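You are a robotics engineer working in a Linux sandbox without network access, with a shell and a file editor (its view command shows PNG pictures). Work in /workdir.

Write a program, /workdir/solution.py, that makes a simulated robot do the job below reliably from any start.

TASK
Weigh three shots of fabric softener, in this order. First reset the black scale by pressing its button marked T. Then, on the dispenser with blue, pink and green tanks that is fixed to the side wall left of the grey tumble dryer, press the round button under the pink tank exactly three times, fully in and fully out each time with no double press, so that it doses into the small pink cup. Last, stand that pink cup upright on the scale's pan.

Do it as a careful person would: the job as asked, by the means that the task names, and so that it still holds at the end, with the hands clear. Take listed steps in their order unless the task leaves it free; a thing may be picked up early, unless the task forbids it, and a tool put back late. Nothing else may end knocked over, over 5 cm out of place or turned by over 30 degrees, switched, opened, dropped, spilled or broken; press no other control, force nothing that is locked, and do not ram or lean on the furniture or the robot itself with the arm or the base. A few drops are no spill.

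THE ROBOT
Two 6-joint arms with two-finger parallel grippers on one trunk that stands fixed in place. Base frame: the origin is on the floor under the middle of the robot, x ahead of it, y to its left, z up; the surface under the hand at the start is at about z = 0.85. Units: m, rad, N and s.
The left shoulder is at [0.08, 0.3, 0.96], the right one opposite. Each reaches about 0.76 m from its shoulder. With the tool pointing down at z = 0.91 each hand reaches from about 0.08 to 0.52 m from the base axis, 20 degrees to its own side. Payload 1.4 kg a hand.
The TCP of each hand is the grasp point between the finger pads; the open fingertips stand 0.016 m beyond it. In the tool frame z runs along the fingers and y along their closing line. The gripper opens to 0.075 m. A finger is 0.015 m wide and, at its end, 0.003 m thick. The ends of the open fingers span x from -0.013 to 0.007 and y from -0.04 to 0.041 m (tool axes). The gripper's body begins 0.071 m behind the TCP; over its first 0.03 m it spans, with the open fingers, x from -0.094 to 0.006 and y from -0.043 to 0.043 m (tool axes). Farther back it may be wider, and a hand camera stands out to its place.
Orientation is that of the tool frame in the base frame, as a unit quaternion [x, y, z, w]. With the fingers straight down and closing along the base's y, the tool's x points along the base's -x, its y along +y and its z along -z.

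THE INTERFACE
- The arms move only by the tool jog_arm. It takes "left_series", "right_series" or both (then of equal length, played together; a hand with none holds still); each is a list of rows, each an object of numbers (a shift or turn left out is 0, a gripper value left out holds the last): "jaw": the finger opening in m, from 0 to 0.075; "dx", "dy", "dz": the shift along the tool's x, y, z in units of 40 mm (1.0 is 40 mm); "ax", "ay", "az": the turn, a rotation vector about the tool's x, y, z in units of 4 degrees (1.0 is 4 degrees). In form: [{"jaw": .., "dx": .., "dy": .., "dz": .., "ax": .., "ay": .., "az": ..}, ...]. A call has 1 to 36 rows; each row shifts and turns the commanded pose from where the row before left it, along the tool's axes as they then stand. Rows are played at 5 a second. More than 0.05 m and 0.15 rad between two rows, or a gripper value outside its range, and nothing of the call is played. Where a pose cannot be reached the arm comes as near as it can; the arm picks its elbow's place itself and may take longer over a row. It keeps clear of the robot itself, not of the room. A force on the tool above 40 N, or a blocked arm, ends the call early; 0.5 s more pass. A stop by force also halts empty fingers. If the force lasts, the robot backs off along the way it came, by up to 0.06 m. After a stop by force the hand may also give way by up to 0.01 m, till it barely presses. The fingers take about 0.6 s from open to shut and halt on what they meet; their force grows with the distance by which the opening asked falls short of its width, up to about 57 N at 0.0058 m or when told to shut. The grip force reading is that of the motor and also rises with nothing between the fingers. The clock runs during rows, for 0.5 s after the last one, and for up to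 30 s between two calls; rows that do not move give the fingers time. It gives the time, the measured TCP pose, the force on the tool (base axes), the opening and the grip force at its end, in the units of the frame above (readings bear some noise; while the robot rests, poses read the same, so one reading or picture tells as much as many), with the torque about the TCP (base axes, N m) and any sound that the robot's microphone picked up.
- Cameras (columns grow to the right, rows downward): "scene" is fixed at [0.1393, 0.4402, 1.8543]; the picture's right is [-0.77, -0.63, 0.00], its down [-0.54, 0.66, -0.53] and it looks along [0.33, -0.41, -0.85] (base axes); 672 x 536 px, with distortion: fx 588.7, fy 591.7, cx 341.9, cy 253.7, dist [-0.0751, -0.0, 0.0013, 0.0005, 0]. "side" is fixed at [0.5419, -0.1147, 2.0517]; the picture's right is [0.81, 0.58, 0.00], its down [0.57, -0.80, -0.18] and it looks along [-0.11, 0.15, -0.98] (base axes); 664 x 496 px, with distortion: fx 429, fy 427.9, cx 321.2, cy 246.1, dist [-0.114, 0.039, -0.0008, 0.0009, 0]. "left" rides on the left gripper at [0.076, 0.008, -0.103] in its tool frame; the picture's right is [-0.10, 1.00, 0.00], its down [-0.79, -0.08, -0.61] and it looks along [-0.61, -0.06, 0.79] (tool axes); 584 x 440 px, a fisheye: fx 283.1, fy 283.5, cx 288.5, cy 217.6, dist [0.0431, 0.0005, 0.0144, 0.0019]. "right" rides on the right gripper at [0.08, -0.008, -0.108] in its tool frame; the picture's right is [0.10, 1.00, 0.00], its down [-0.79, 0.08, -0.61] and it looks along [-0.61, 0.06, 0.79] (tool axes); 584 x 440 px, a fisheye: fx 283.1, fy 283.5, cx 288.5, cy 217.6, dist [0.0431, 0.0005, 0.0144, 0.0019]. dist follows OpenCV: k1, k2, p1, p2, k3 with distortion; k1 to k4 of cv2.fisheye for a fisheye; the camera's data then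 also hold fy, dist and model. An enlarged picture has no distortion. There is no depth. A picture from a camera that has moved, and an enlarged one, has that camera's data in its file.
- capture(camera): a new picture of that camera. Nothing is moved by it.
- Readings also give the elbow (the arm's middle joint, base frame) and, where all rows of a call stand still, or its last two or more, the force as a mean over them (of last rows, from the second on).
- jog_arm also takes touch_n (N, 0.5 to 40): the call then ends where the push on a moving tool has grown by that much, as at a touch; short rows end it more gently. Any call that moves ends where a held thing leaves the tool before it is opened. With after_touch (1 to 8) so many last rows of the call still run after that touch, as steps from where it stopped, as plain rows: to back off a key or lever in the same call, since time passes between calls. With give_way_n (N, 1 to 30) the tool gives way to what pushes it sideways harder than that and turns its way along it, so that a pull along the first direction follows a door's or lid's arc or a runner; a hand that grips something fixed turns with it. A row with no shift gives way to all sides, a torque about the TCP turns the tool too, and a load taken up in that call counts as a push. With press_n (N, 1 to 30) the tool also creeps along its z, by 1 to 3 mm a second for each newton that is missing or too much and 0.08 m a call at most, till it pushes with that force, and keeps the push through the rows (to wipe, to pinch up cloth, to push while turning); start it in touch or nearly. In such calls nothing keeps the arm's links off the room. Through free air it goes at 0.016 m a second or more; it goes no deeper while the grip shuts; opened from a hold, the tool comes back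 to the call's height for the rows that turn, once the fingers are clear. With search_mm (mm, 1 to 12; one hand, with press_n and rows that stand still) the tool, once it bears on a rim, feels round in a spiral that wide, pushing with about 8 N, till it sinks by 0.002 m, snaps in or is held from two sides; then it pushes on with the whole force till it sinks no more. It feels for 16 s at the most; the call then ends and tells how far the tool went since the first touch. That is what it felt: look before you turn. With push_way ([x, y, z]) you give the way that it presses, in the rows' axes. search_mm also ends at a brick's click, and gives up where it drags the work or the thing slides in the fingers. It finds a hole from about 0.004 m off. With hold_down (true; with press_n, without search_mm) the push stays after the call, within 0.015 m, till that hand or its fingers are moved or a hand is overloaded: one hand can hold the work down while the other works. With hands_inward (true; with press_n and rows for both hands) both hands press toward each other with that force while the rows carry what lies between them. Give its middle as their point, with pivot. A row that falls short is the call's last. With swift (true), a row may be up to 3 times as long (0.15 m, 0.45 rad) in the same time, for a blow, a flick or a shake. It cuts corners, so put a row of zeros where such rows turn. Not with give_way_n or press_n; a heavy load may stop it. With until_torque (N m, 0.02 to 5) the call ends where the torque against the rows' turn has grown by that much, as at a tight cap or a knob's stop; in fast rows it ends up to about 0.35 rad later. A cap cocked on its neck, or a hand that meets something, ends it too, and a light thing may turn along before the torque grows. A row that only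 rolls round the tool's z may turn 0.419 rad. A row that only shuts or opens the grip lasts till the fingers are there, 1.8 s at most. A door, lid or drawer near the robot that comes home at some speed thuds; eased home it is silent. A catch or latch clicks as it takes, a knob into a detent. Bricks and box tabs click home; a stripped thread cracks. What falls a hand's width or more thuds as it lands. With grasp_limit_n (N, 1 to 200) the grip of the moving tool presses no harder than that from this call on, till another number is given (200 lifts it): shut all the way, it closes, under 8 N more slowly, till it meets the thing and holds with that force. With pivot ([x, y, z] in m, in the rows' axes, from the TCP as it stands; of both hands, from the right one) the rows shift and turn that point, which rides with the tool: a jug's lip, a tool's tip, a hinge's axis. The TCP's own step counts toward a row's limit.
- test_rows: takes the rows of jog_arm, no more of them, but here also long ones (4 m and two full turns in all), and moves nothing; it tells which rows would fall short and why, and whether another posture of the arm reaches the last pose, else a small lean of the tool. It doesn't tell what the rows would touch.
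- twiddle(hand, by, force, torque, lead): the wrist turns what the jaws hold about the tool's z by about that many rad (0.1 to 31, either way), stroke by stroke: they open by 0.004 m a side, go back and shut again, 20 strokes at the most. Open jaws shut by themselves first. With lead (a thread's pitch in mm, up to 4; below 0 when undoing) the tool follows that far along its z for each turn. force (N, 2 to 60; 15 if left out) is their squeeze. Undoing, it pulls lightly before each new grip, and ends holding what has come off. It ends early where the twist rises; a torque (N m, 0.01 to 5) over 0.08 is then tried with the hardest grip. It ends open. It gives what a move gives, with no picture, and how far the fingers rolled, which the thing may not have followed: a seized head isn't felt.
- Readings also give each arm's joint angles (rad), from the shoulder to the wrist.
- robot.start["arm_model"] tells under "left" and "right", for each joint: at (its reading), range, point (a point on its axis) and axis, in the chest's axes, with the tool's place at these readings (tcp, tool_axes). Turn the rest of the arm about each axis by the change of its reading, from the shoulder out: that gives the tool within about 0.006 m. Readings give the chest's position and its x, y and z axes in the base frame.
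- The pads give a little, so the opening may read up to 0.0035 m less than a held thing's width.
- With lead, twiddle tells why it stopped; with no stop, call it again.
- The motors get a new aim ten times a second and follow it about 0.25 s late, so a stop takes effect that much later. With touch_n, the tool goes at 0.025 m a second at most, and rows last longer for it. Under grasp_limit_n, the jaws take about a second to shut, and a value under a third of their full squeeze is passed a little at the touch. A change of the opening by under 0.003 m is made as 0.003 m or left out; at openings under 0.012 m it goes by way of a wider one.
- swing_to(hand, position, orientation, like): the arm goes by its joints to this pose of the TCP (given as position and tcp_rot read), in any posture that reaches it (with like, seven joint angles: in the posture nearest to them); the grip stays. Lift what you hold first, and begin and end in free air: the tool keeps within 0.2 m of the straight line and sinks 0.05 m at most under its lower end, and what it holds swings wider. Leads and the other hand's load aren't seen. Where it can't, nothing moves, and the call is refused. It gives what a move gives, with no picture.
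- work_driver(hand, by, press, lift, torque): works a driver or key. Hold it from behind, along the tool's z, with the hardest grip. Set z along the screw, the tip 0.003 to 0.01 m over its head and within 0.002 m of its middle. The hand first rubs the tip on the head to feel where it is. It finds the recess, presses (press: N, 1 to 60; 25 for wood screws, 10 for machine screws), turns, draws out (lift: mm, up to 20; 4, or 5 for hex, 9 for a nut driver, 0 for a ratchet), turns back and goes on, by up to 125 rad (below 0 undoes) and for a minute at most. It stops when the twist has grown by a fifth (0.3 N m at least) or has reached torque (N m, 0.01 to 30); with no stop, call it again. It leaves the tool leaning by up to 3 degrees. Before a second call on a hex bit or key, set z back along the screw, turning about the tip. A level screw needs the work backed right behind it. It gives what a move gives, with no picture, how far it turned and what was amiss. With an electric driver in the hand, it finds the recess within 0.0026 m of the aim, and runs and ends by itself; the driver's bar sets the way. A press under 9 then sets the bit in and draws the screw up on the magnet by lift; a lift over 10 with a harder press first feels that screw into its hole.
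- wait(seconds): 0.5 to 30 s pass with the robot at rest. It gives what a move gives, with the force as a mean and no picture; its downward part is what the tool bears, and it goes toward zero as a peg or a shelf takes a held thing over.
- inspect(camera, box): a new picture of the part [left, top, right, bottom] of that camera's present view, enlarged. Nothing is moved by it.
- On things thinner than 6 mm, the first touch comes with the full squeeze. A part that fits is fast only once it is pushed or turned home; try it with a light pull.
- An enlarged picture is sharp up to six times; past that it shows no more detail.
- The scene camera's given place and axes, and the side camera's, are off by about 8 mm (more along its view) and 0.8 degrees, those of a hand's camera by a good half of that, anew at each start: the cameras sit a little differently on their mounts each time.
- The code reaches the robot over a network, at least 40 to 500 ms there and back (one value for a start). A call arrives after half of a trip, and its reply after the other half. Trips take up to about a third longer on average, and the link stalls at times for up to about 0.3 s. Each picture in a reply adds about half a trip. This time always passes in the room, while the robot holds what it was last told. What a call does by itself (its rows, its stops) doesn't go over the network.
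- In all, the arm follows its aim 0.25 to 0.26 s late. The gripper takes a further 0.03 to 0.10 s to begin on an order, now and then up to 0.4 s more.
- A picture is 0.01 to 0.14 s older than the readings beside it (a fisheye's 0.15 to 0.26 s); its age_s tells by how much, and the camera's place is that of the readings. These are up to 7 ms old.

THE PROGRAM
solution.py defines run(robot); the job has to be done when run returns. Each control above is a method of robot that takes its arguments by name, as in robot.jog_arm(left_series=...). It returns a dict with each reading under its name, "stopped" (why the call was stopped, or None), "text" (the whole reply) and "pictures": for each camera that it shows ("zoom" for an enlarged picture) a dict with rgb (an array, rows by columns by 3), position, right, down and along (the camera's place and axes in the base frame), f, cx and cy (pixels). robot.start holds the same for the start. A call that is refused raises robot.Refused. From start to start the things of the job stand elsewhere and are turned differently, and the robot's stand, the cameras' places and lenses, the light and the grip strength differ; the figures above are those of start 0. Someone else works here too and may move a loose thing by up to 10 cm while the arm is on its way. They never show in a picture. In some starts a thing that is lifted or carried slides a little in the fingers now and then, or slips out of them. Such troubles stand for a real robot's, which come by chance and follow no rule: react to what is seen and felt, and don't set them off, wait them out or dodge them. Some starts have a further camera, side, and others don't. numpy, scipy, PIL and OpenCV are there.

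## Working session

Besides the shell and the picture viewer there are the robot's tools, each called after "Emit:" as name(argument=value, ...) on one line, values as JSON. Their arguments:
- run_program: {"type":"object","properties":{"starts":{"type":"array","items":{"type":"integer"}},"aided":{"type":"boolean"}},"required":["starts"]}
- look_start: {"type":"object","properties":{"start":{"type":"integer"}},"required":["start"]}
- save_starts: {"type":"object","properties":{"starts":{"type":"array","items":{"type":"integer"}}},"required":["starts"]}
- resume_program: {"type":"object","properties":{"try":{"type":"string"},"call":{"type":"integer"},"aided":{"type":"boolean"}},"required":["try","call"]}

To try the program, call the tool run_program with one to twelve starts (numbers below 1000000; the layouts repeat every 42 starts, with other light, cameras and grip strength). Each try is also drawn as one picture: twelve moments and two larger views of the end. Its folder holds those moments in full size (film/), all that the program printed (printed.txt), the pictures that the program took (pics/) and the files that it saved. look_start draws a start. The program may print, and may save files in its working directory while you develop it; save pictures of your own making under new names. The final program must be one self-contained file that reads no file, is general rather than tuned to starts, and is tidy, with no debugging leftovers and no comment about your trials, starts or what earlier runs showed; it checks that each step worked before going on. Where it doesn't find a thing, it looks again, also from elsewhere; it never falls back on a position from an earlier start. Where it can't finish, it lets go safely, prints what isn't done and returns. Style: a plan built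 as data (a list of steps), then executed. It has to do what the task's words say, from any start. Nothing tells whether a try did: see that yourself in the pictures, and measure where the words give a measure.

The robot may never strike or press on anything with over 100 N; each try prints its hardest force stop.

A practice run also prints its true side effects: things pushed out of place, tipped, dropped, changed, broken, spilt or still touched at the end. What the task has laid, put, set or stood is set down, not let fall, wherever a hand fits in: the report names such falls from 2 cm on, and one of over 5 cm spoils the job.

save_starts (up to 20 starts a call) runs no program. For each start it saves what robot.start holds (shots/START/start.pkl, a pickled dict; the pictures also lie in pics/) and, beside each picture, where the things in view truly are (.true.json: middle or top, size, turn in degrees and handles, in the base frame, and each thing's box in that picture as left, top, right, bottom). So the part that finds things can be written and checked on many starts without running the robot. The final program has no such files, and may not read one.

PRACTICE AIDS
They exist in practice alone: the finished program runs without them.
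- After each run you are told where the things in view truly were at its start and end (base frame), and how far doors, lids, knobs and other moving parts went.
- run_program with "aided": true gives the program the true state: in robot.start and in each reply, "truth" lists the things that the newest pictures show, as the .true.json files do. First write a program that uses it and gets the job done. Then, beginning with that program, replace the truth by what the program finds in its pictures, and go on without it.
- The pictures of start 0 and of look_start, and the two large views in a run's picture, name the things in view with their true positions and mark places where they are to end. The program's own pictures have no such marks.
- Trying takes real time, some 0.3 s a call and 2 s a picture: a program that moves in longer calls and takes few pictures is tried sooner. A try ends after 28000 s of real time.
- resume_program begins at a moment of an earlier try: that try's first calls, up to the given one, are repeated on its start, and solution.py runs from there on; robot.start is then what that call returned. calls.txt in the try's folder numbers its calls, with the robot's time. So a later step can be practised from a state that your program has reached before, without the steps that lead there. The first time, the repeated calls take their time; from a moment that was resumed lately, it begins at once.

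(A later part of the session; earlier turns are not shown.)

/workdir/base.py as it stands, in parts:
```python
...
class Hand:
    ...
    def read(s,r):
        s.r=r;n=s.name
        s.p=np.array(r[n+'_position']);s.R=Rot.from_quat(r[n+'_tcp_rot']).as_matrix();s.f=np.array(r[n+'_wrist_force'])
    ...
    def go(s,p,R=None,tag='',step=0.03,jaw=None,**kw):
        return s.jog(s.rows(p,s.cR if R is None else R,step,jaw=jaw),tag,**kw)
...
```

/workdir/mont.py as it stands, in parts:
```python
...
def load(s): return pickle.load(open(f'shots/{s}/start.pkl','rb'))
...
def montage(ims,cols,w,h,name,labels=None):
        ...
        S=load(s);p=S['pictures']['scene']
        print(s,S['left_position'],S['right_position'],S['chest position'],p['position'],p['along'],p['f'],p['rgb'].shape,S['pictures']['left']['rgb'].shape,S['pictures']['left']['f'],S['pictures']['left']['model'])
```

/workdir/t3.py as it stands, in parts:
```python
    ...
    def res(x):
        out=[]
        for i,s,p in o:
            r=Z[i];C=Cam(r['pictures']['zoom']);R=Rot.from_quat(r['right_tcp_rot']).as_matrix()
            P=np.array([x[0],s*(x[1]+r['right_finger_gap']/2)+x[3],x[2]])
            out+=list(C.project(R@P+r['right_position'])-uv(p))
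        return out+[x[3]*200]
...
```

View /workdir/start0/pics/000_scene.png

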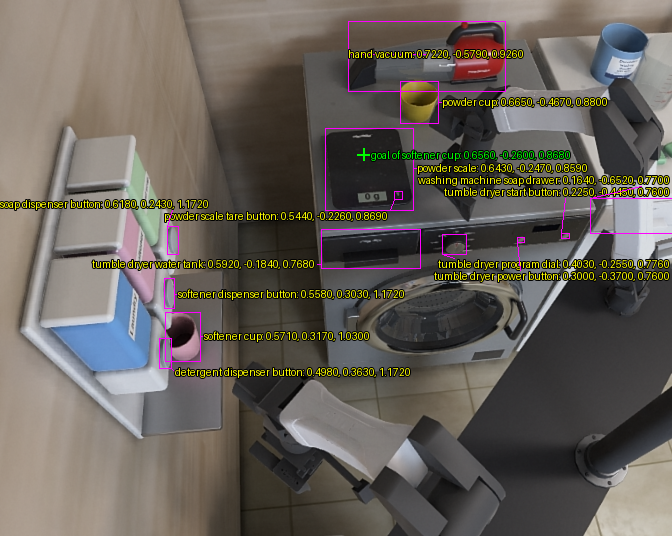

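View /workdir/my/a0.png

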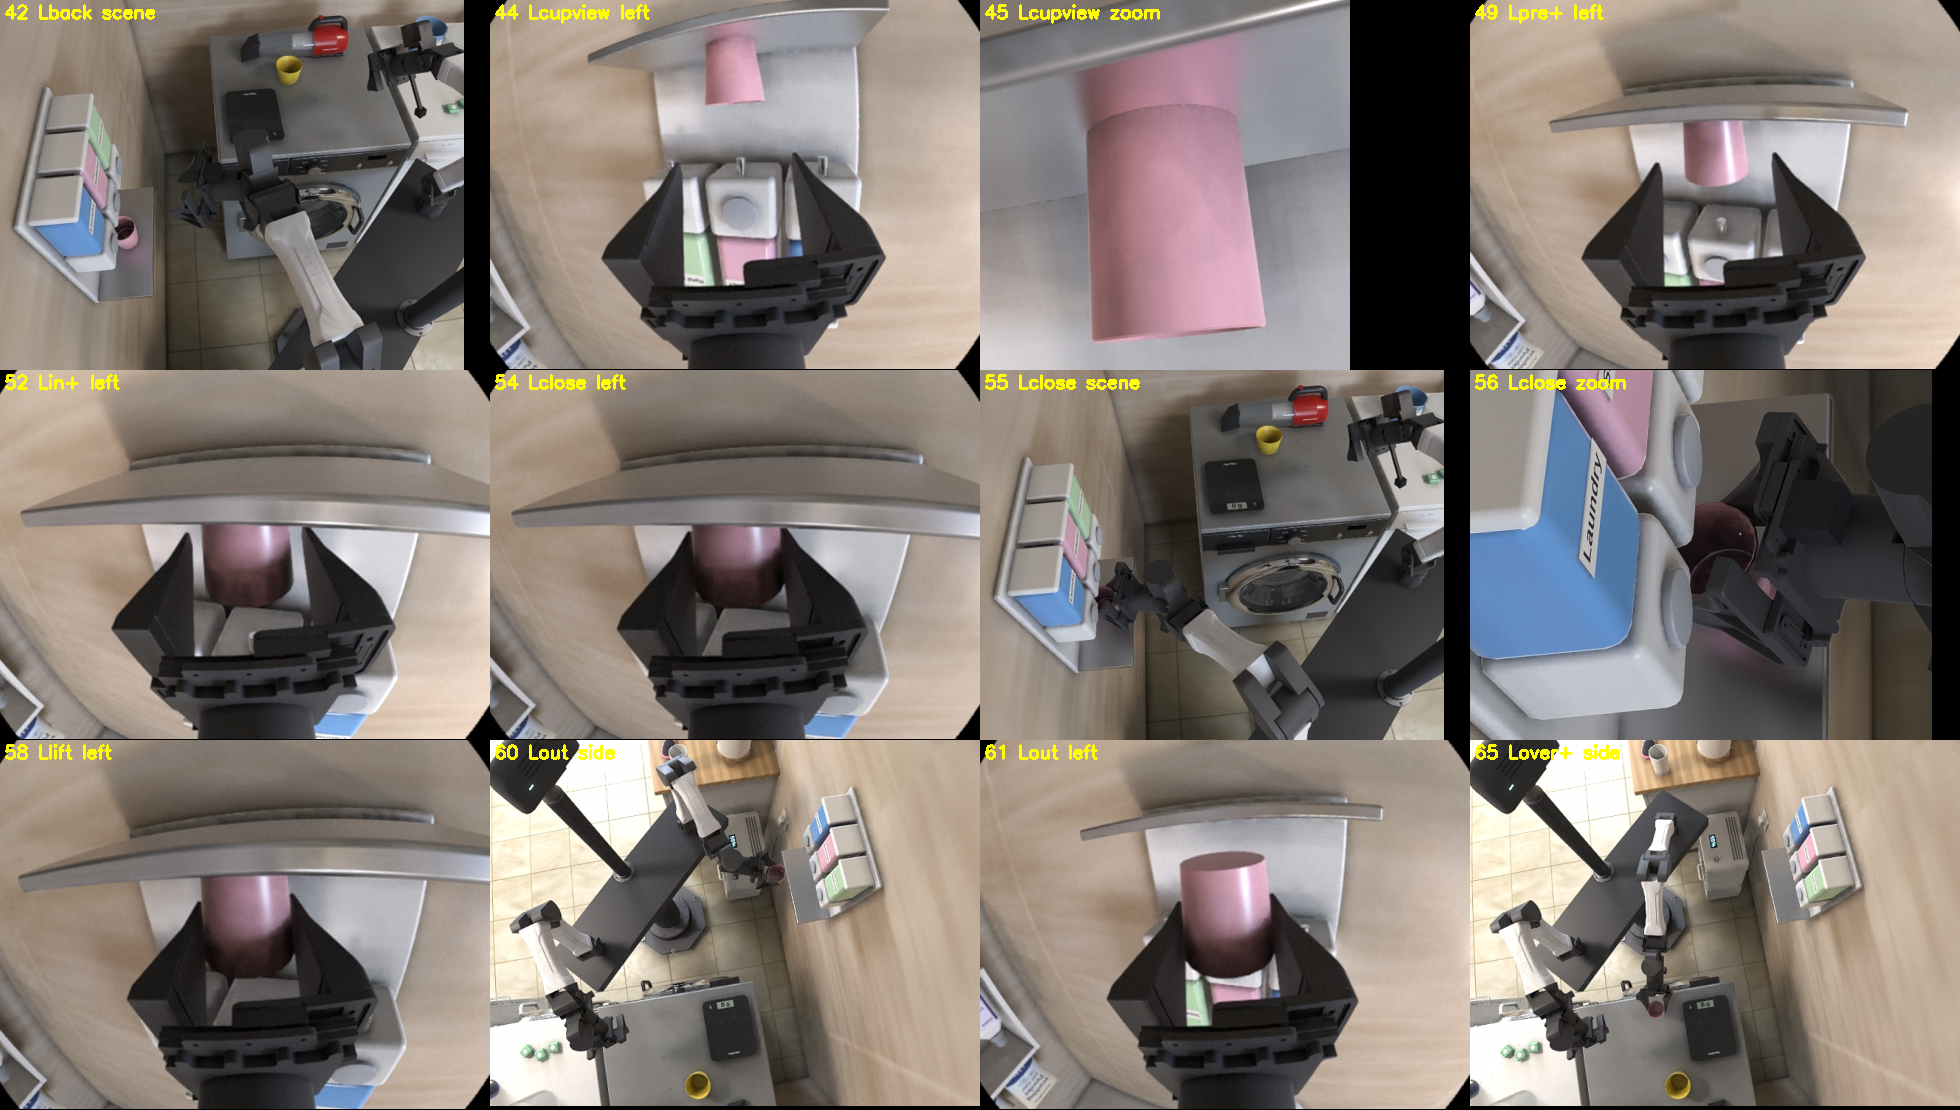

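View /workdir/my/a1.png

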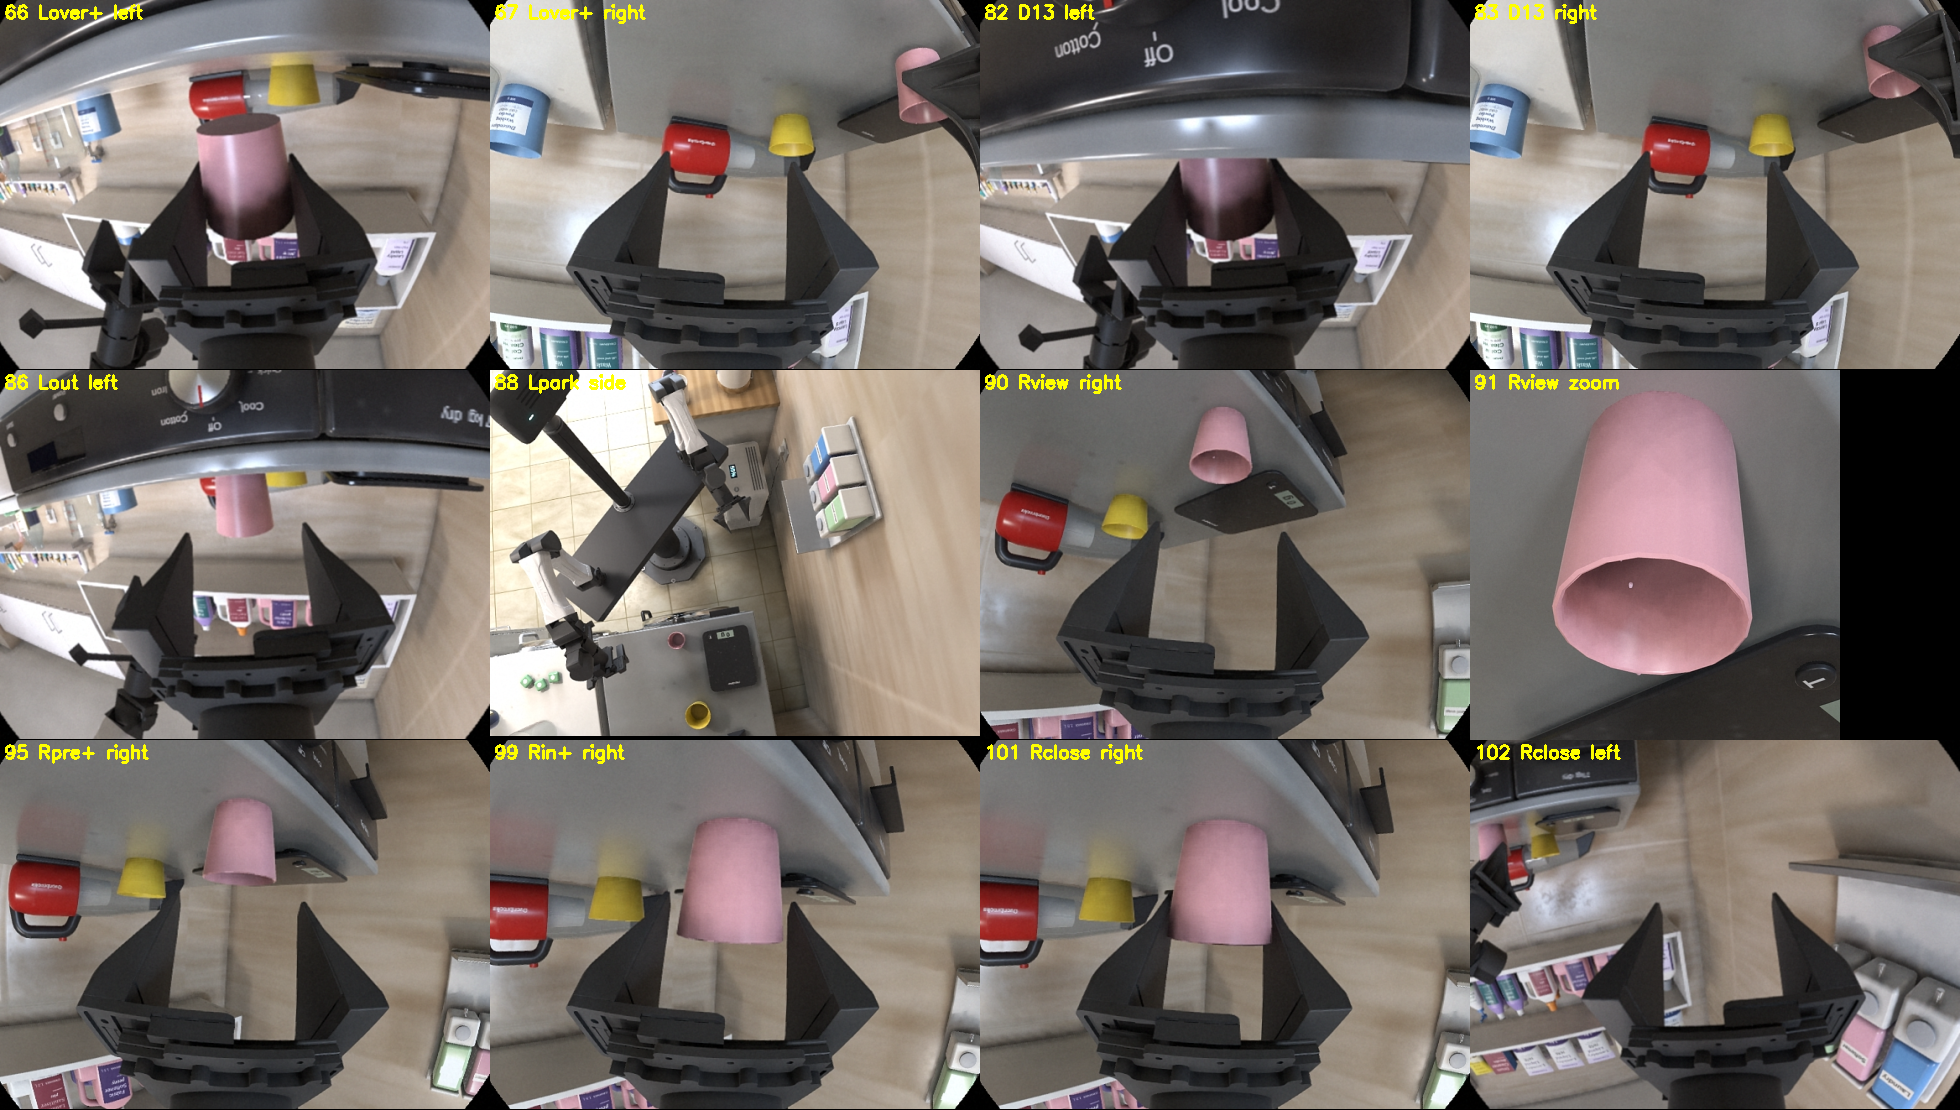

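View /workdir/my/sheet0.png

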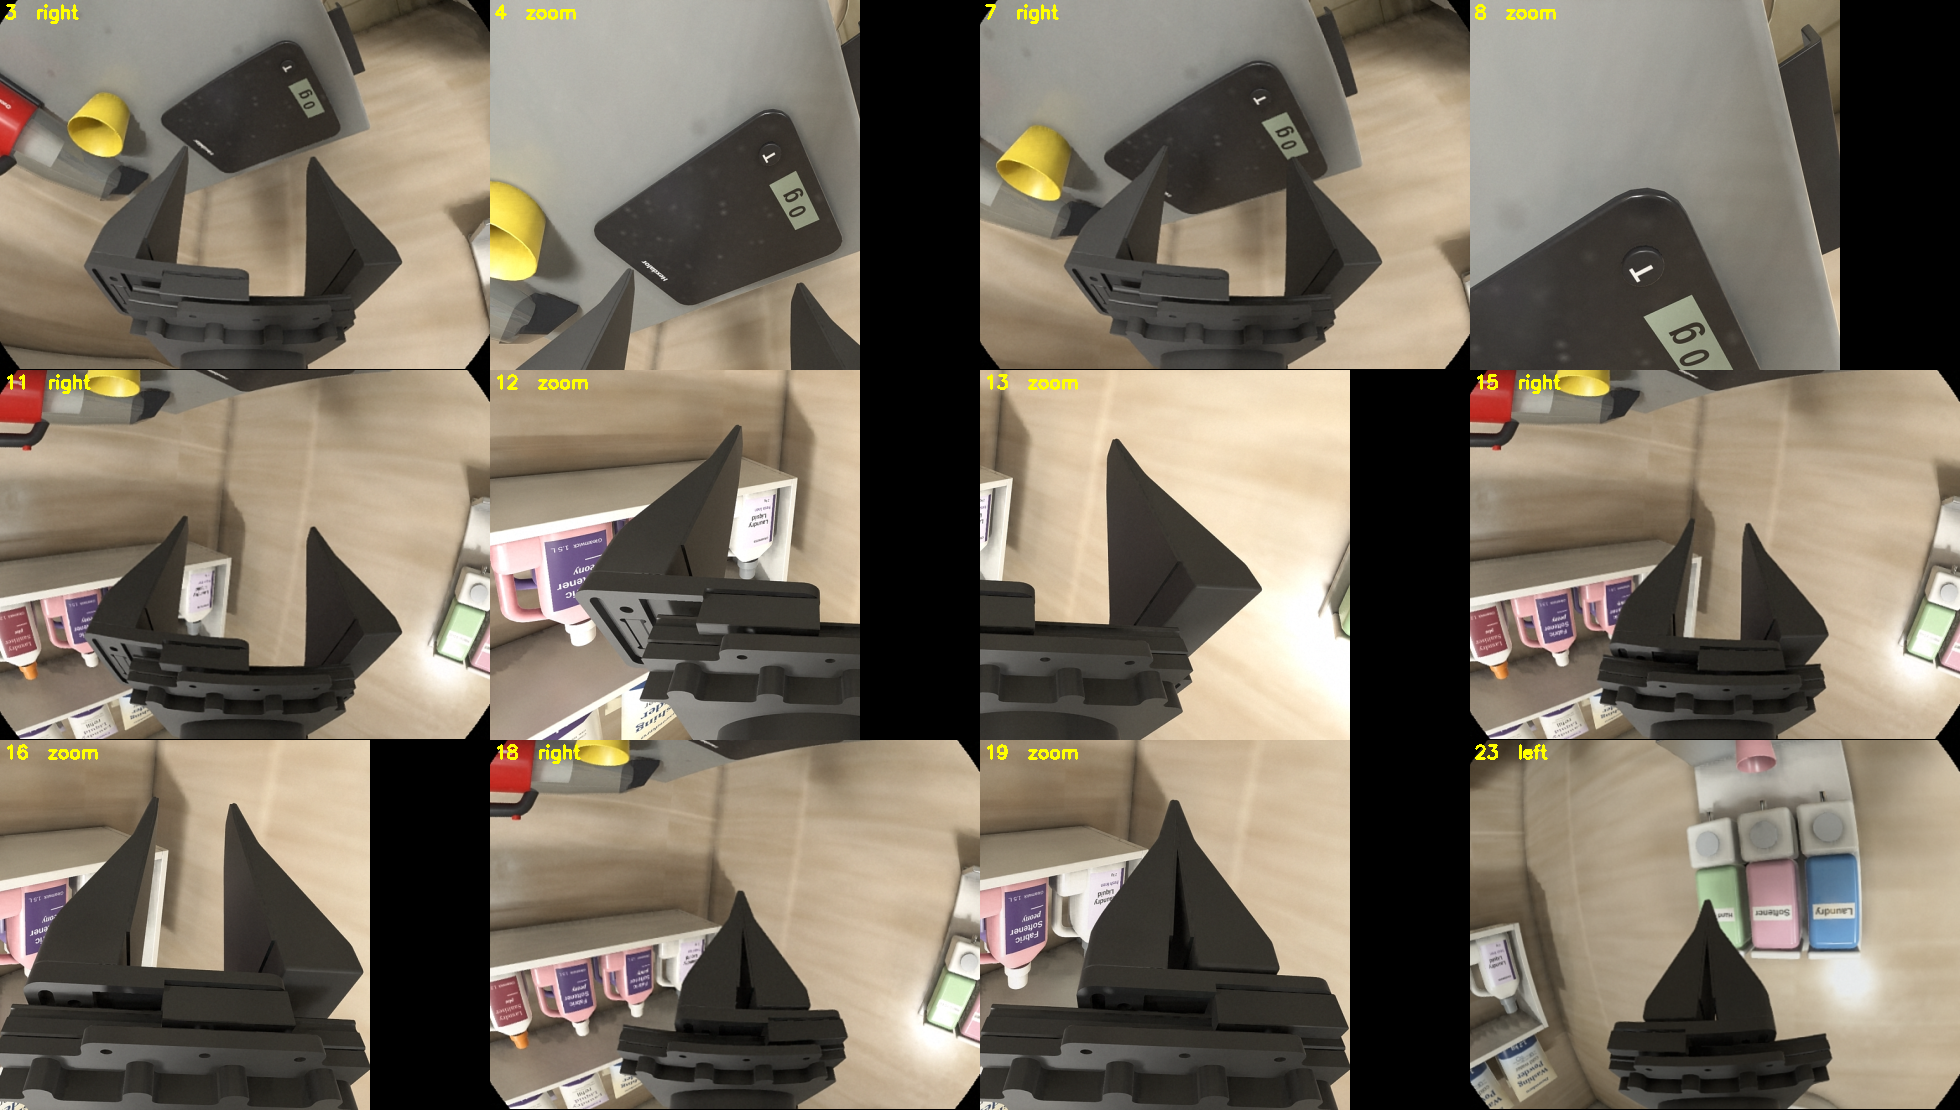

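```bash
cd /workdir; mkdir -p src; cat > src/p1.py <<'EOF'
"""Tare the scale, dose three shots of softener into the pink cup, stand the cup on the scale.

Things are found by fitting their shapes to the hand cameras' pictures. Neither arm reaches both
the dispenser and the scale, so the left hand stands the cup on the dryer for the right hand.
"""
from functools import partial

import cv2
import numpy as np
from scipy.optimize import least_squares
from scipy.spatial.transform import Rotation

UP = np.array([0.0, 0.0, 1.0])


class Trouble(Exception):
    """A step could not be done."""


# ---------------------------------------------------------------- geometry

def unit(v):
    return v / (np.linalg.norm(v, axis=-1, keepdims=True) + 1e-12)


def flat(v):
    return np.asarray(v) * [1, 1, 0]


def bearing(v):
    return np.degrees(np.arctan2(v[..., 1], v[..., 0]))


def heading(degrees):
    a = np.radians(degrees)
    return np.stack([np.cos(a), np.sin(a), np.zeros_like(a)], -1)


def turn(rotvec):
    return Rotation.from_rotvec(rotvec).as_matrix()


def rotvec(matrix):
    return Rotation.from_matrix(matrix).as_rotvec()


def yawed(degrees):
    return turn(np.radians(degrees)[..., None] * UP)


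def pointing(yaw, pitch):
    """Tool axes for fingers that point along yaw, pitch degrees downward, and close level."""
    z = heading(yaw) * np.cos(np.radians(pitch)) - UP * np.sin(np.radians(pitch))
    y = heading(yaw + 90)
    return np.column_stack([np.cross(y, z), y, z])


def grid(xs, ys, zs):
    return np.stack(np.meshgrid(xs, ys, zs), -1).reshape(-1, 3).astype(float)


class Pose:
    """A place t with axes R; calling it turns own coordinates into base coordinates."""

    def __init__(self, t, R):
        self.t, self.R = np.array(t, float), np.array(R, float)

    def __call__(self, points):
        return np.asarray(points) @ self.R.T + self.t

    def local(self, points):
        return (points - self.t) @ self.R

    def moved(self, shift, spin=(0, 0, 0)):
        return Pose(self.t + shift, turn(spin) @ self.R)

    def lean(self):
        """The rotation vector that takes the vertical to this pose's z axis."""
        return np.cross(UP, self.R[:, 2])

    def levelled(self, pivot):
        back = turn(-self.lean())
        return Pose(pivot + back @ (self.t - pivot), back @ self.R)


# ---------------------------------------------------------------- pictures

class View:
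    """One picture with its camera model and a mask of the pixels that show the room."""

    def __init__(self, picture, shift=0.0):
        u, _, vt = np.linalg.svd(np.array([picture[k] for k in ("right", "down", "along")]).T)
        self.camera = Pose(np.array(picture["position"]) + shift, u @ vt)
        self.eye = self.camera.t
        self.focal = np.array([picture["f"], picture.get("fy", picture["f"])])
        self.middle = np.array([picture["cx"], picture["cy"]])
        self.fisheye = picture.get("model") == "fisheye"
        self.dist = np.array(picture.get("dist", np.zeros(5)), float)
        rgb = cv2.GaussianBlur(picture["rgb"].astype(np.float32), (0, 0), 0.8)
        self.clear = cv2.erode((rgb.max(2) > 6).astype(np.uint8), np.ones((5, 5)), borderValue=0)
        log = np.log(rgb[self.clear > 0] + 8)
        rgb[..., 1] *= np.exp(np.median(log @ PINK))
        self.rgb = rgb
        self.log = np.log(cv2.GaussianBlur(rgb, (0, 0), 1.0) + 8)

    def _pixels(self, q):
        if self.fisheye:
            r = np.hypot(q[..., 0], q[..., 1]) + 1e-12
            a = np.arctan2(r, q[..., 2])
            m = q[..., :2] * (a * np.polyval(np.r_[self.dist[::-1], 1], a * a) / r)[..., None]
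        else:
            x, y = np.moveaxis(q[..., :2] / np.maximum(q[..., 2:], 1e-6), -1, 0)
            k1, k2, p1, p2, k3 = self.dist
            r2 = np.minimum(x * x + y * y, 2.0)
            gain = np.polyval([k3, k2, k1, 1], r2)
            m = np.stack([x * gain + 2 * p1 * x * y + p2 * (r2 + 2 * x * x),
                          y * gain + 2 * p2 * x * y + p1 * (r2 + 2 * y * y)], -1)
        return m * self.focal + self.middle

    def project(self, points):
        return self._pixels(self.camera.local(points))

    def rays(self, pixels):
        m = (pixels - self.middle) / self.focal
        for _ in range(20):
            r = np.linalg.norm(m, axis=-1, keepdims=True) + 1e-12
            q = np.c_[m * np.sin(r) / r, np.cos(r)] if self.fisheye else np.c_[m, np.ones(len(m))]
            m = m + 0.7 * (pixels - self._pixels(q)) / self.focal
        return unit(q) @ self.camera.R.T

    def hide(self, points, margin=4):
        """Mask the convex body that has these corner points."""
        hull = self.project(trace(silhouette(points, self.eye), 0.004))
        hull = [np.clip(hull, -5000, 5000).astype(np.int32)]
        cv2.fillPoly(self.clear, hull, 0)
        cv2.polylines(self.clear, hull, True, 0, 2 * margin)

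    def sample(self, image, pixels):
        """The image's values at an array of rows of pixels, and whether they show the room."""
        where = np.clip(pixels, -9, 9999).astype(np.float32)
        return (cv2.remap(image, where, None, cv2.INTER_LINEAR),
                cv2.remap(self.clear, where, None, cv2.INTER_NEAREST) > 0)


# ---------------------------------------------------------------- shapes

# Weights on red, green and blue.
LIGHT = np.array([1, 1, 1]) / 3
PINK = np.array([0.5, -1, 0.5])
BLUE = np.array([-0.5, 0, 0.5])


def trace(corners, step):
    """Points at even steps along a line through the corners."""
    corners = np.asarray(corners, float)
    way = np.r_[0, np.cumsum(np.linalg.norm(np.diff(corners, axis=0), axis=1))]
    at = np.linspace(0, way[-1], max(3, int(way[-1] / step) + 1))
    return np.column_stack([np.interp(at, way, c) for c in corners.T])


def ring(half_x, half_y, radius, z):
    """A level closed outline: a rectangle with round corners, or a circle."""
    way = heading(np.arange(5, 366, 10.0))
    return np.sign(way) * [half_x - radius, half_y - radius, 0] + radius * way + z * UP


def silhouette(points, eye):
    """The closed line along which the convex body of these points is seen to end."""
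    along = unit(points.mean(0) - eye)
    across = np.linalg.svd(along[None])[2][1:]
    rays = points - eye
    seen = rays @ across.T / np.maximum(rays @ along, 1e-3)[:, None]
    order = cv2.convexHull(seen.astype(np.float32), returnPoints=False)[:, 0]
    return points[np.r_[order, order[0]]]


def sides(corners, colour, step):
    """The edges of a flat patch, less its corners, as (line, inner point, colour)."""
    corners = np.asarray(corners, float)
    return [(trace([a + 0.15 * (b - a), b + 0.15 * (a - b)], step), corners.mean(0), colour)
            for a, b in zip(corners, np.roll(corners, -1, 0))]


def painted(*patches):
    """Points and their values from (points, value) pairs; each pair weighs the same."""
    return (np.vstack([p for p, _ in patches]),
            np.vstack([np.tile(v, (len(p), 1)) for p, v in patches]),
            np.hstack([np.full(len(p), 1 / len(p)) for p, _ in patches]))


class Dispenser:
    """Origin on the face of the pink tank's button; x to the green tank, y into the wall."""
    name = "the dispenser"
    round = False
    CUP_PLACE = np.array([0.0, 0.021, -0.172])
    TANKS = {-0.085: (0.05, 0.45), 0.0: (0.28, -0.07), 0.085: (-0.22, -0.06)}  # x: pink, blue
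    anchor = np.array([0.0, 0.008, 0.085])
    channels = np.array([PINK, BLUE])
    paint = painted(
        *[(grid(x + np.array([-0.026, 0, 0.026]), 0.008, [0.045, 0.065, 0.088, 0.13, 0.15]), hue)
          for x, hue in TANKS.items()],
        (grid(np.linspace(-0.11, 0.11, 9), 0.006, [-0.025, 0.0, 0.026]), (0, -0.02)),
        (grid(np.linspace(-0.11, 0.11, 9), 0.006, 0.17), (0, -0.03)),
        (grid([-0.1, -0.085, -0.07, -0.015, 0, 0.015, 0.07, 0.085, 0.1], 0.008, 0.109), (0, 0)))

    @staticmethod
    def cue(view):
        return view.log @ PINK

    def edges(self, eye):
        found = []
        for x, (pink, blue) in self.TANKS.items():
            hue = 1.5 * unit(pink * PINK + 2 * blue * BLUE)
            tank = [[x + a, 0.008, z] for a, z in
                    ((-0.034, 0.036), (0.034, 0.036), (0.034, 0.159), (-0.034, 0.159))]
            label = [[x + a, 0.008, z] for a, z in
                     ((-0.028, 0.099), (0.028, 0.099), (0.028, 0.119), (-0.028, 0.119))]
            bottom, green_side, top, blue_side = sides(tank, hue, 0.005)
            button = ring(0.019, 0.019, 0.019, 0)[:, [0, 2, 1]] + [x, 0, 0]
            found += [bottom, top] + sides(label, -hue, 0.005)
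            found += [green_side] * int(eye[0] < x + 0.034) + [blue_side] * int(eye[0] > x - 0.034)
            found.append((trace(silhouette(np.vstack([button, button + [0, 0.005, 0]]), eye), 0.005),
                          button.mean(0), 3 * BLUE - LIGHT))
        return found


class Scale:
    """Origin in the middle of its top; x to the right of its display, y away from it."""
    name = "the scale"
    round = False
    HALF = np.array([0.085, 0.11])
    HEIGHT = 0.018
    BUTTON = np.array([0.055, -0.085, 0.003])
    PAN = np.array([0.0, 0.018, 0.0])
    body = np.vstack([ring(*HALF, 0.02, -0.002), ring(*HALF, 0.02, -HEIGHT)])
    anchor = np.array([0.0, -0.085, 0.0])
    channels = np.array([LIGHT, 4 * PINK])
    paint = painted(
        (grid([-0.026, -0.02, 0.02, 0.026], [-0.093, -0.085, -0.077], 0), (1.1, -0.3)),
        (np.vstack([grid([-0.04, 0.04], [-0.093, -0.077], 0),
                    grid([-0.025, 0, 0.025], [-0.104, -0.064], 0)]), (0, 0)),
        (np.vstack([trace(ring(0.075, 0.1, 0.02, 0), 0.03), grid([-0.03, 0.03], [-0.02, 0.05], 0)]),
         (0, 0)),
        (trace(ring(0.108, 0.133, 0.04, -0.009), 0.03), (0.8, 0)))

    @staticmethod
    def cue(view):
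        light = (view.log @ LIGHT).astype(np.float32)
        above = cv2.morphologyEx(light, cv2.MORPH_TOPHAT, np.ones((45, 45)))
        return np.minimum(above / 4, -3 * (view.log @ PINK))

    def edges(self, eye):
        display = [[-0.03, -0.098, 0], [0.03, -0.098, 0], [0.03, -0.072, 0], [-0.03, -0.072, 0]]
        outline = (trace(silhouette(self.body, eye), 0.007), np.zeros(3), -LIGHT)
        return [outline] + sides(display, LIGHT, 0.003)


class Cup:
    """Origin in the middle of its foot."""
    name = "the pink cup"
    round = True
    HEIGHT = 0.06
    body = np.vstack([ring(0.024, 0.024, 0.024, 0), ring(0.029, 0.029, 0.029, HEIGHT)])
    anchor = UP * HEIGHT / 2
    channels = np.array([PINK])
    paint = painted(
        (grid([-0.022, -0.01, 0.01, 0.022], 0, [0.012, 0.025, 0.04, 0.054]), 0.25),
        (np.vstack([grid([-0.032, 0.032], 0, [0.01, 0.025, 0.04]),
                    grid([-0.034, 0.034], 0, 0.055),
                    grid([-0.02, 0, 0.02], 0.035, 0.078)]), 0))

    def edges(self, eye):
        return [(trace(silhouette(self.body, eye), 0.003), self.anchor, 2 * PINK)]


DISPENSER, SCALE, CUP = Dispenser(), Scale(), Cup()


# ---------------------------------------------------------------- finding shapes

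def likeness(view, shape, guesses):
    """For rows of x, y, z and yaw: how well the picture's colours agree with the shape's."""
    points, wanted, weight = shape.paint
    yaw = bearing(guesses[:, :3] - view.eye) - 90 if shape.round else guesses[:, 3]
    placed = points @ yawed(yaw).transpose(0, 2, 1) + guesses[:, None, :3]
    seen, clear = view.sample(view.log, view.project(placed))
    w = (clear * weight / weight.sum())[..., None]
    share = w.sum(1, keepdims=True) + 1e-9
    a, b = (v - (w * v).sum(1, keepdims=True) / share for v in (seen @ shape.channels.T, wanted))
    ab, aa, bb = ((w * v).sum((1, 2)) for v in (a * b, a * a, b * b))
    return 2 * ab / (aa + bb + 1e-9) * np.minimum(1, share[:, 0, 0] / 0.6)


def guesses_from_blobs(view, shape):
    """Places and yaws that would put the shape's anchor on a blob of its colour."""
    cue, spots = shape.cue(view) * view.clear, []
    for level in (0.08, 0.16):
        _, _, stats, middles = cv2.connectedComponentsWithStats((cue > level).astype(np.uint8))
        largest = 1 + np.argsort(-stats[1:, cv2.CC_STAT_AREA])[:14]
        spots += list(middles[largest])
    anchors = view.eye + (view.rays(np.reshape(spots, (-1, 2)))[:, None]
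                          * np.geomspace(0.13, 2.4, 26)[:, None]).reshape(-1, 3)
    anchors = anchors[(anchors[:, 2] > 0.6) & (anchors[:, 2] < 1.6)
                      & (np.linalg.norm(flat(anchors), axis=1) < 1.2)]
    return np.vstack([np.c_[anchors - yawed(yaw) @ shape.anchor, np.full(len(anchors), yaw)]
                      for yaw in np.arange(0.0, 360, 15)])


def search(view, shape, guesses):
    """Polish the best guesses by shrinking random steps; gives the best pose and its likeness."""
    if not len(guesses):
        return None, 0.0
    chance = np.random.default_rng(0)
    for size, keep in ((1, 40), (0.8, 30), (0.6, 20), (0.4, 12), (0.3, 8), (0.2, 5), (0.1, 3)):
        best = guesses[np.argsort(-likeness(view, shape, guesses))[:keep]]
        near = np.repeat(best, 40, 0)
        noise = size * chance.normal(size=(len(near), 5))
        anchor = near[:, :3] + yawed(near[:, 3]) @ shape.anchor
        yaw = near[:, 3] + 10 * noise[:, 3]
        anchor += 0.006 * noise[:, :3] + 0.05 * noise[:, 4:] * (anchor - view.eye)
        tried = np.c_[anchor - yawed(yaw) @ shape.anchor, yaw]
        if shape.round:
            tried[:, 2] = near[:, 2]
        guesses = np.vstack([best, tried])
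    score = likeness(view, shape, guesses)
    best = guesses[score.argmax()]
    return Pose(best[:3], yawed(best[3])), score.max()


def match_edges(view, shape, pose, reach):
    """Seek each visible edge point of the shape across its line, within reach pixels."""
    points, pixels, normals, colours = [], [], [], []
    for line, inner, colour in shape.edges(pose.local(view.eye)):
        at = view.project(pose(line))
        normal = unit(np.gradient(at, axis=0))[:, ::-1] * [1, -1]
        inward = view.project(pose(line + 0.02 * (inner - line))) - at
        points.append(line)
        pixels.append(at)
        normals.append(normal * np.sign((normal * inward).sum(1, keepdims=True)))
        colours.append(np.tile(colour, (len(line), 1)))
    points, pixels, normals, colours = map(np.vstack, (points, pixels, normals, colours))
    steps = np.arange(-reach - 1, reach + 1.1, 0.5)
    rgb, clear = view.sample(view.rgb, pixels[:, None] + steps[:, None] * normals[:, None])
    profile = (rgb * colours[:, None]).sum(2)
    rise, steps = (profile[:, 4:] - profile[:, :-4]) * (clear[:, 4:] & clear[:, :-4]), steps[2:-2]
    peak = (rise * np.exp(-0.5 * (steps / reach) ** 2)).argmax(1)
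    lobe = np.maximum(rise, 0) ** 3 * (np.abs(steps - steps[peak, None]) <= 1.5)
    offset = lobe @ steps / (lobe.sum(1) + 1e-9)
    strength = rise[np.arange(len(rise)), peak]
    shown = clear[:, clear.shape[1] // 2]
    return points[shown], (pixels + offset[:, None] * normals)[shown], normals[shown], strength[shown]


def fit(view, shape, start, slack, level=True):
    """Fit the shape's edges to the picture. slack: how far each of three shifts and three turns
    may plausibly go. Gives the pose and the share of visible edge points that agree with it."""
    x, agree = np.zeros(6), 0.0
    rest = np.r_[0, 0, 0, -start.lean() * level]
    stiffness = np.diag(4 / np.square(slack))
    for reach in (10, 10, 6, 4, 3, 3):
        points, found, normals, strength = match_edges(view, shape, start.moved(x[:3], x[3:]), reach)
        if len(points) < 25:
            return start, 0.0

        def misses(x):
            return ((view.project(start.moved(x[:3], x[3:])(points)) - found) * normals).sum(1)

        for _ in range(4):
            miss = misses(x)
            slope = np.column_stack([misses(x + e) - miss for e in 1e-5 * np.eye(6)]) / 1e-5
            weight = np.clip(strength / 20, 0, 1) ** 2 / (1 + (4 * miss / reach) ** 2)
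            x = x - np.linalg.solve(slope.T * weight @ slope + stiffness,
                                    slope.T * weight @ miss + stiffness @ (x - rest))
        agree = np.mean((np.abs(misses(x)) < 1.3) & (strength > 6))
    return start.moved(x[:3], x[3:]), agree
EOF
cat > dv.py <<'EOF'
import sys,pickle,time,numpy as np,cv2
exec(open('/workdir/src/p1.py').read())
from mont import montage,load,truth
np.set_printoptions(precision=4,suppress=True,linewidth=170)
def draw(view,items,z=1.6,mask=True):
    im=np.clip(view.rgb,0,255).astype(np.uint8)
    if mask: im[view.clear==0]=(im[view.clear==0]*0.6+np.array([0,0,60])).astype(np.uint8)
    im=cv2.resize(im,None,fx=z,fy=z,interpolation=cv2.INTER_CUBIC)
    for shape,pose,col in items:
        if pose is None: continue
        for line,_,_ in shape.edges(pose.local(view.eye)):
            for u in (view.project(pose(line))+.5)*z-.5:
                if np.all(np.abs(u)<4000): cv2.circle(im,(int(u[0]*16),int(u[1]*16)),16,col,-1,cv2.LINE_AA,4)
    return im
def logpics(run):
    out=[];last=None
    for i,(tag,r) in enumerate(pickle.load(open(f'/workdir/runs/{run}/log.pkl','rb'))):
        if 'left_position' in r: last=r
        for n,p in r['pictures'].items(): out.append((i,tag,n,p,last,r.get('truth')))
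    return out
def tool(r,h): return Pose(r[h+'_position'],Rotation.from_quat(r[h+'_tcp_rot']).as_matrix())
FREE=[.05,.05,.05,.05,.05,.3]
EOF
cat > v1.py <<'EOF'
from dv import *
P=logpics('006_start1');print([(p[0],p[2]) for p in P])
ims=[];lab=[]
for i,tag,n,p,last,tr in P:
    if i in (3,4,7,8): sh=SCALE
    elif i in (23,24,27,28,31,32): sh=DISPENSER
    else: continue
    v=View(p);t=time.time()
    g=guesses_from_blobs(v,sh);po,sc=search(v,sh,g);pf,ag=fit(v,sh,po,FREE)
    print(i,n,len(g),'like',round(sc,2),po.t,'agree',round(ag,2),pf.t,np.degrees(pf.lean()),bearing(pf.R[:,1]),round(time.time()-t,2))
    ims.append(draw(v,[(sh,po,(255,0,0)),(sh,pf,(0,255,0))]));lab.append(i)
montage(ims,4,490,490,'my/a.png',lab)
EOF
python3 v1.py
```

```text
[(3, 'right'), (4, 'zoom'), (7, 'right'), (8, 'zoom'), (11, 'right'), (12, 'zoom'), (13, 'zoom'), (15, 'right'), (16, 'zoom'), (18, 'right'), (19, 'zoom'), (23, 'left'), (24, 'zoom'), (27, 'left'), (28, 'zoom'), (31, 'left'), (32, 'zoom'), (36, 'right'), (37, 'zoom')]
3 right 6048 like 0.97 [ 0.6502 -0.2365  0.8765] agree 0.88 [ 0.6551 -0.2354  0.8725] [-1.2331 -2.5551  0.    ] -45.71959852563285 0.19
4 zoom 5424 like 0.97 [ 0.6521 -0.2354  0.8759] agree 0.64 [ 0.6557 -0.2347  0.8724] [-1.3085 -2.8304  0.    ] -45.82257652823786 0.15
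7 right 4272 like 0.94 [ 0.643  -0.2416  0.8775] agree 0.69 [ 0.6523 -0.2363  0.8718] [-0.6195 -3.318   0.    ] -45.885372616628764 0.12
8 zoom 3504 like 0.97 [ 0.6768 -0.2158  0.8489] agree 0.89 [ 0.6572 -0.2346  0.8624] [-1.7493 -1.6259  0.    ] -45.6069970545769 0.12
23 left 8184 like 0.87 [0.5606 0.3001 1.1795] agree 0.76 [0.557  0.2953 1.1806] [-1.1323 -0.858   0.    ] 46.270463828202864 0.22
24 zoom 7056 like 0.87 [0.5671 0.3048 1.1832] agree 0.49 [0.5568 0.2946 1.1809] [-1.3115 -1.0701  0.    ] 46.86864922942032 0.19
27 left 3696 like 0.69 [0.5694 0.3232 1.1857] agree 0.25 [0.5822 0.327  1.181 ] [ 0.0345 -1.369   0.    ] 67.62533834709562 0.14
28 zoom 6936 like 0.58 [1.1238 0.8952 1.3605] agree 0.26 [1.1176 0.8902 1.3745] [-1.8862 -1.4928  0.    ] 129.45213132089555 0.19
31 left 2640 like 0.89 [0.5602 0.3016 1.1789] agree 0.71 [0.5568 0.2975 1.1807] [-0.4811 -0.9949  0.    ] 44.662181169004896 0.12
32 zoom 10128 like 0.89 [0.5415 0.2919 1.1788] agree 0.63 [0.5568 0.298  1.1808] [-0.1881 -1.2901  0.    ] 44.63950216145106 0.25
```

View /workdir/my/a.png

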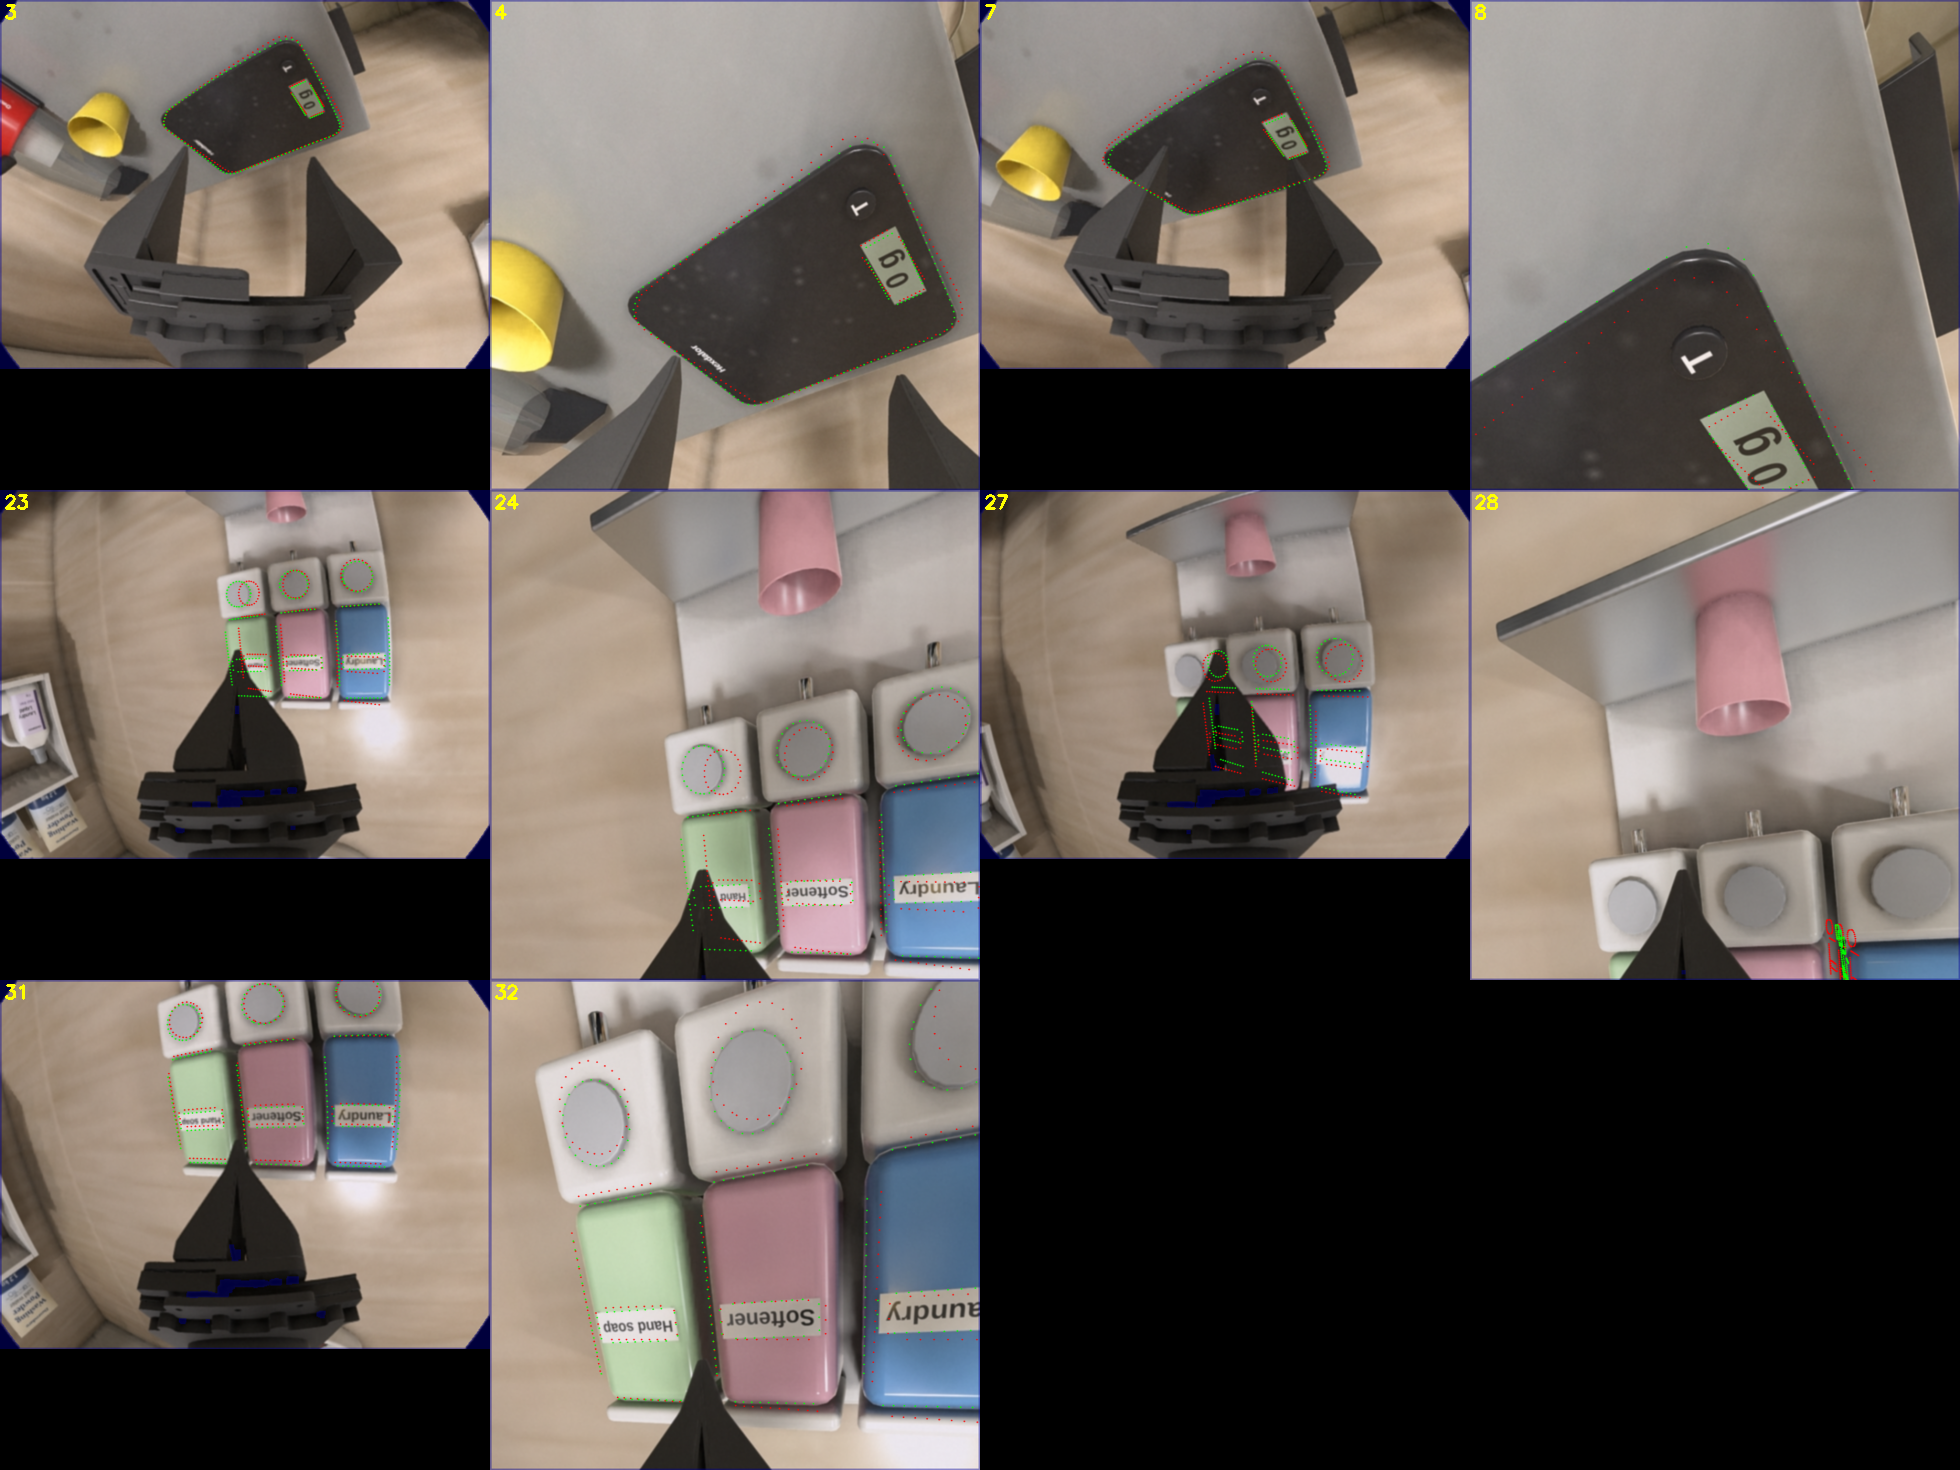

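```bash
cd /workdir; cat > v2.py <<'EOF'
from dv import *
P=logpics('006_start1')
ims=[]
for i,tag,n,p,last,tr in P:
    if i in (12,13,16,19):
        im=(255*(p['rgb']/255.)**0.6).astype(np.uint8)
        im=cv2.resize(im,None,fx=1.6,fy=1.6,interpolation=cv2.INTER_CUBIC)
        for k in range(0,584,50):
            cv2.putText(im,str(k),(int(k*1.6),12),0,0.4,(255,0,0));cv2.putText(im,str(k),(0,int(k*1.6)),0,0.4,(255,0,0))
            for j in range(0,584,50): cv2.circle(im,(int(k*1.6),int(j*1.6)),1,(255,0,0),-1)
        ims.append(im);print(i,last['right_finger_gap'])
montage(ims,2,934,934,'my/a.png')
EOF
python3 v2.py
```

```text
12 0.0749
13 0.0749
16 0.0302
19 0.0
```

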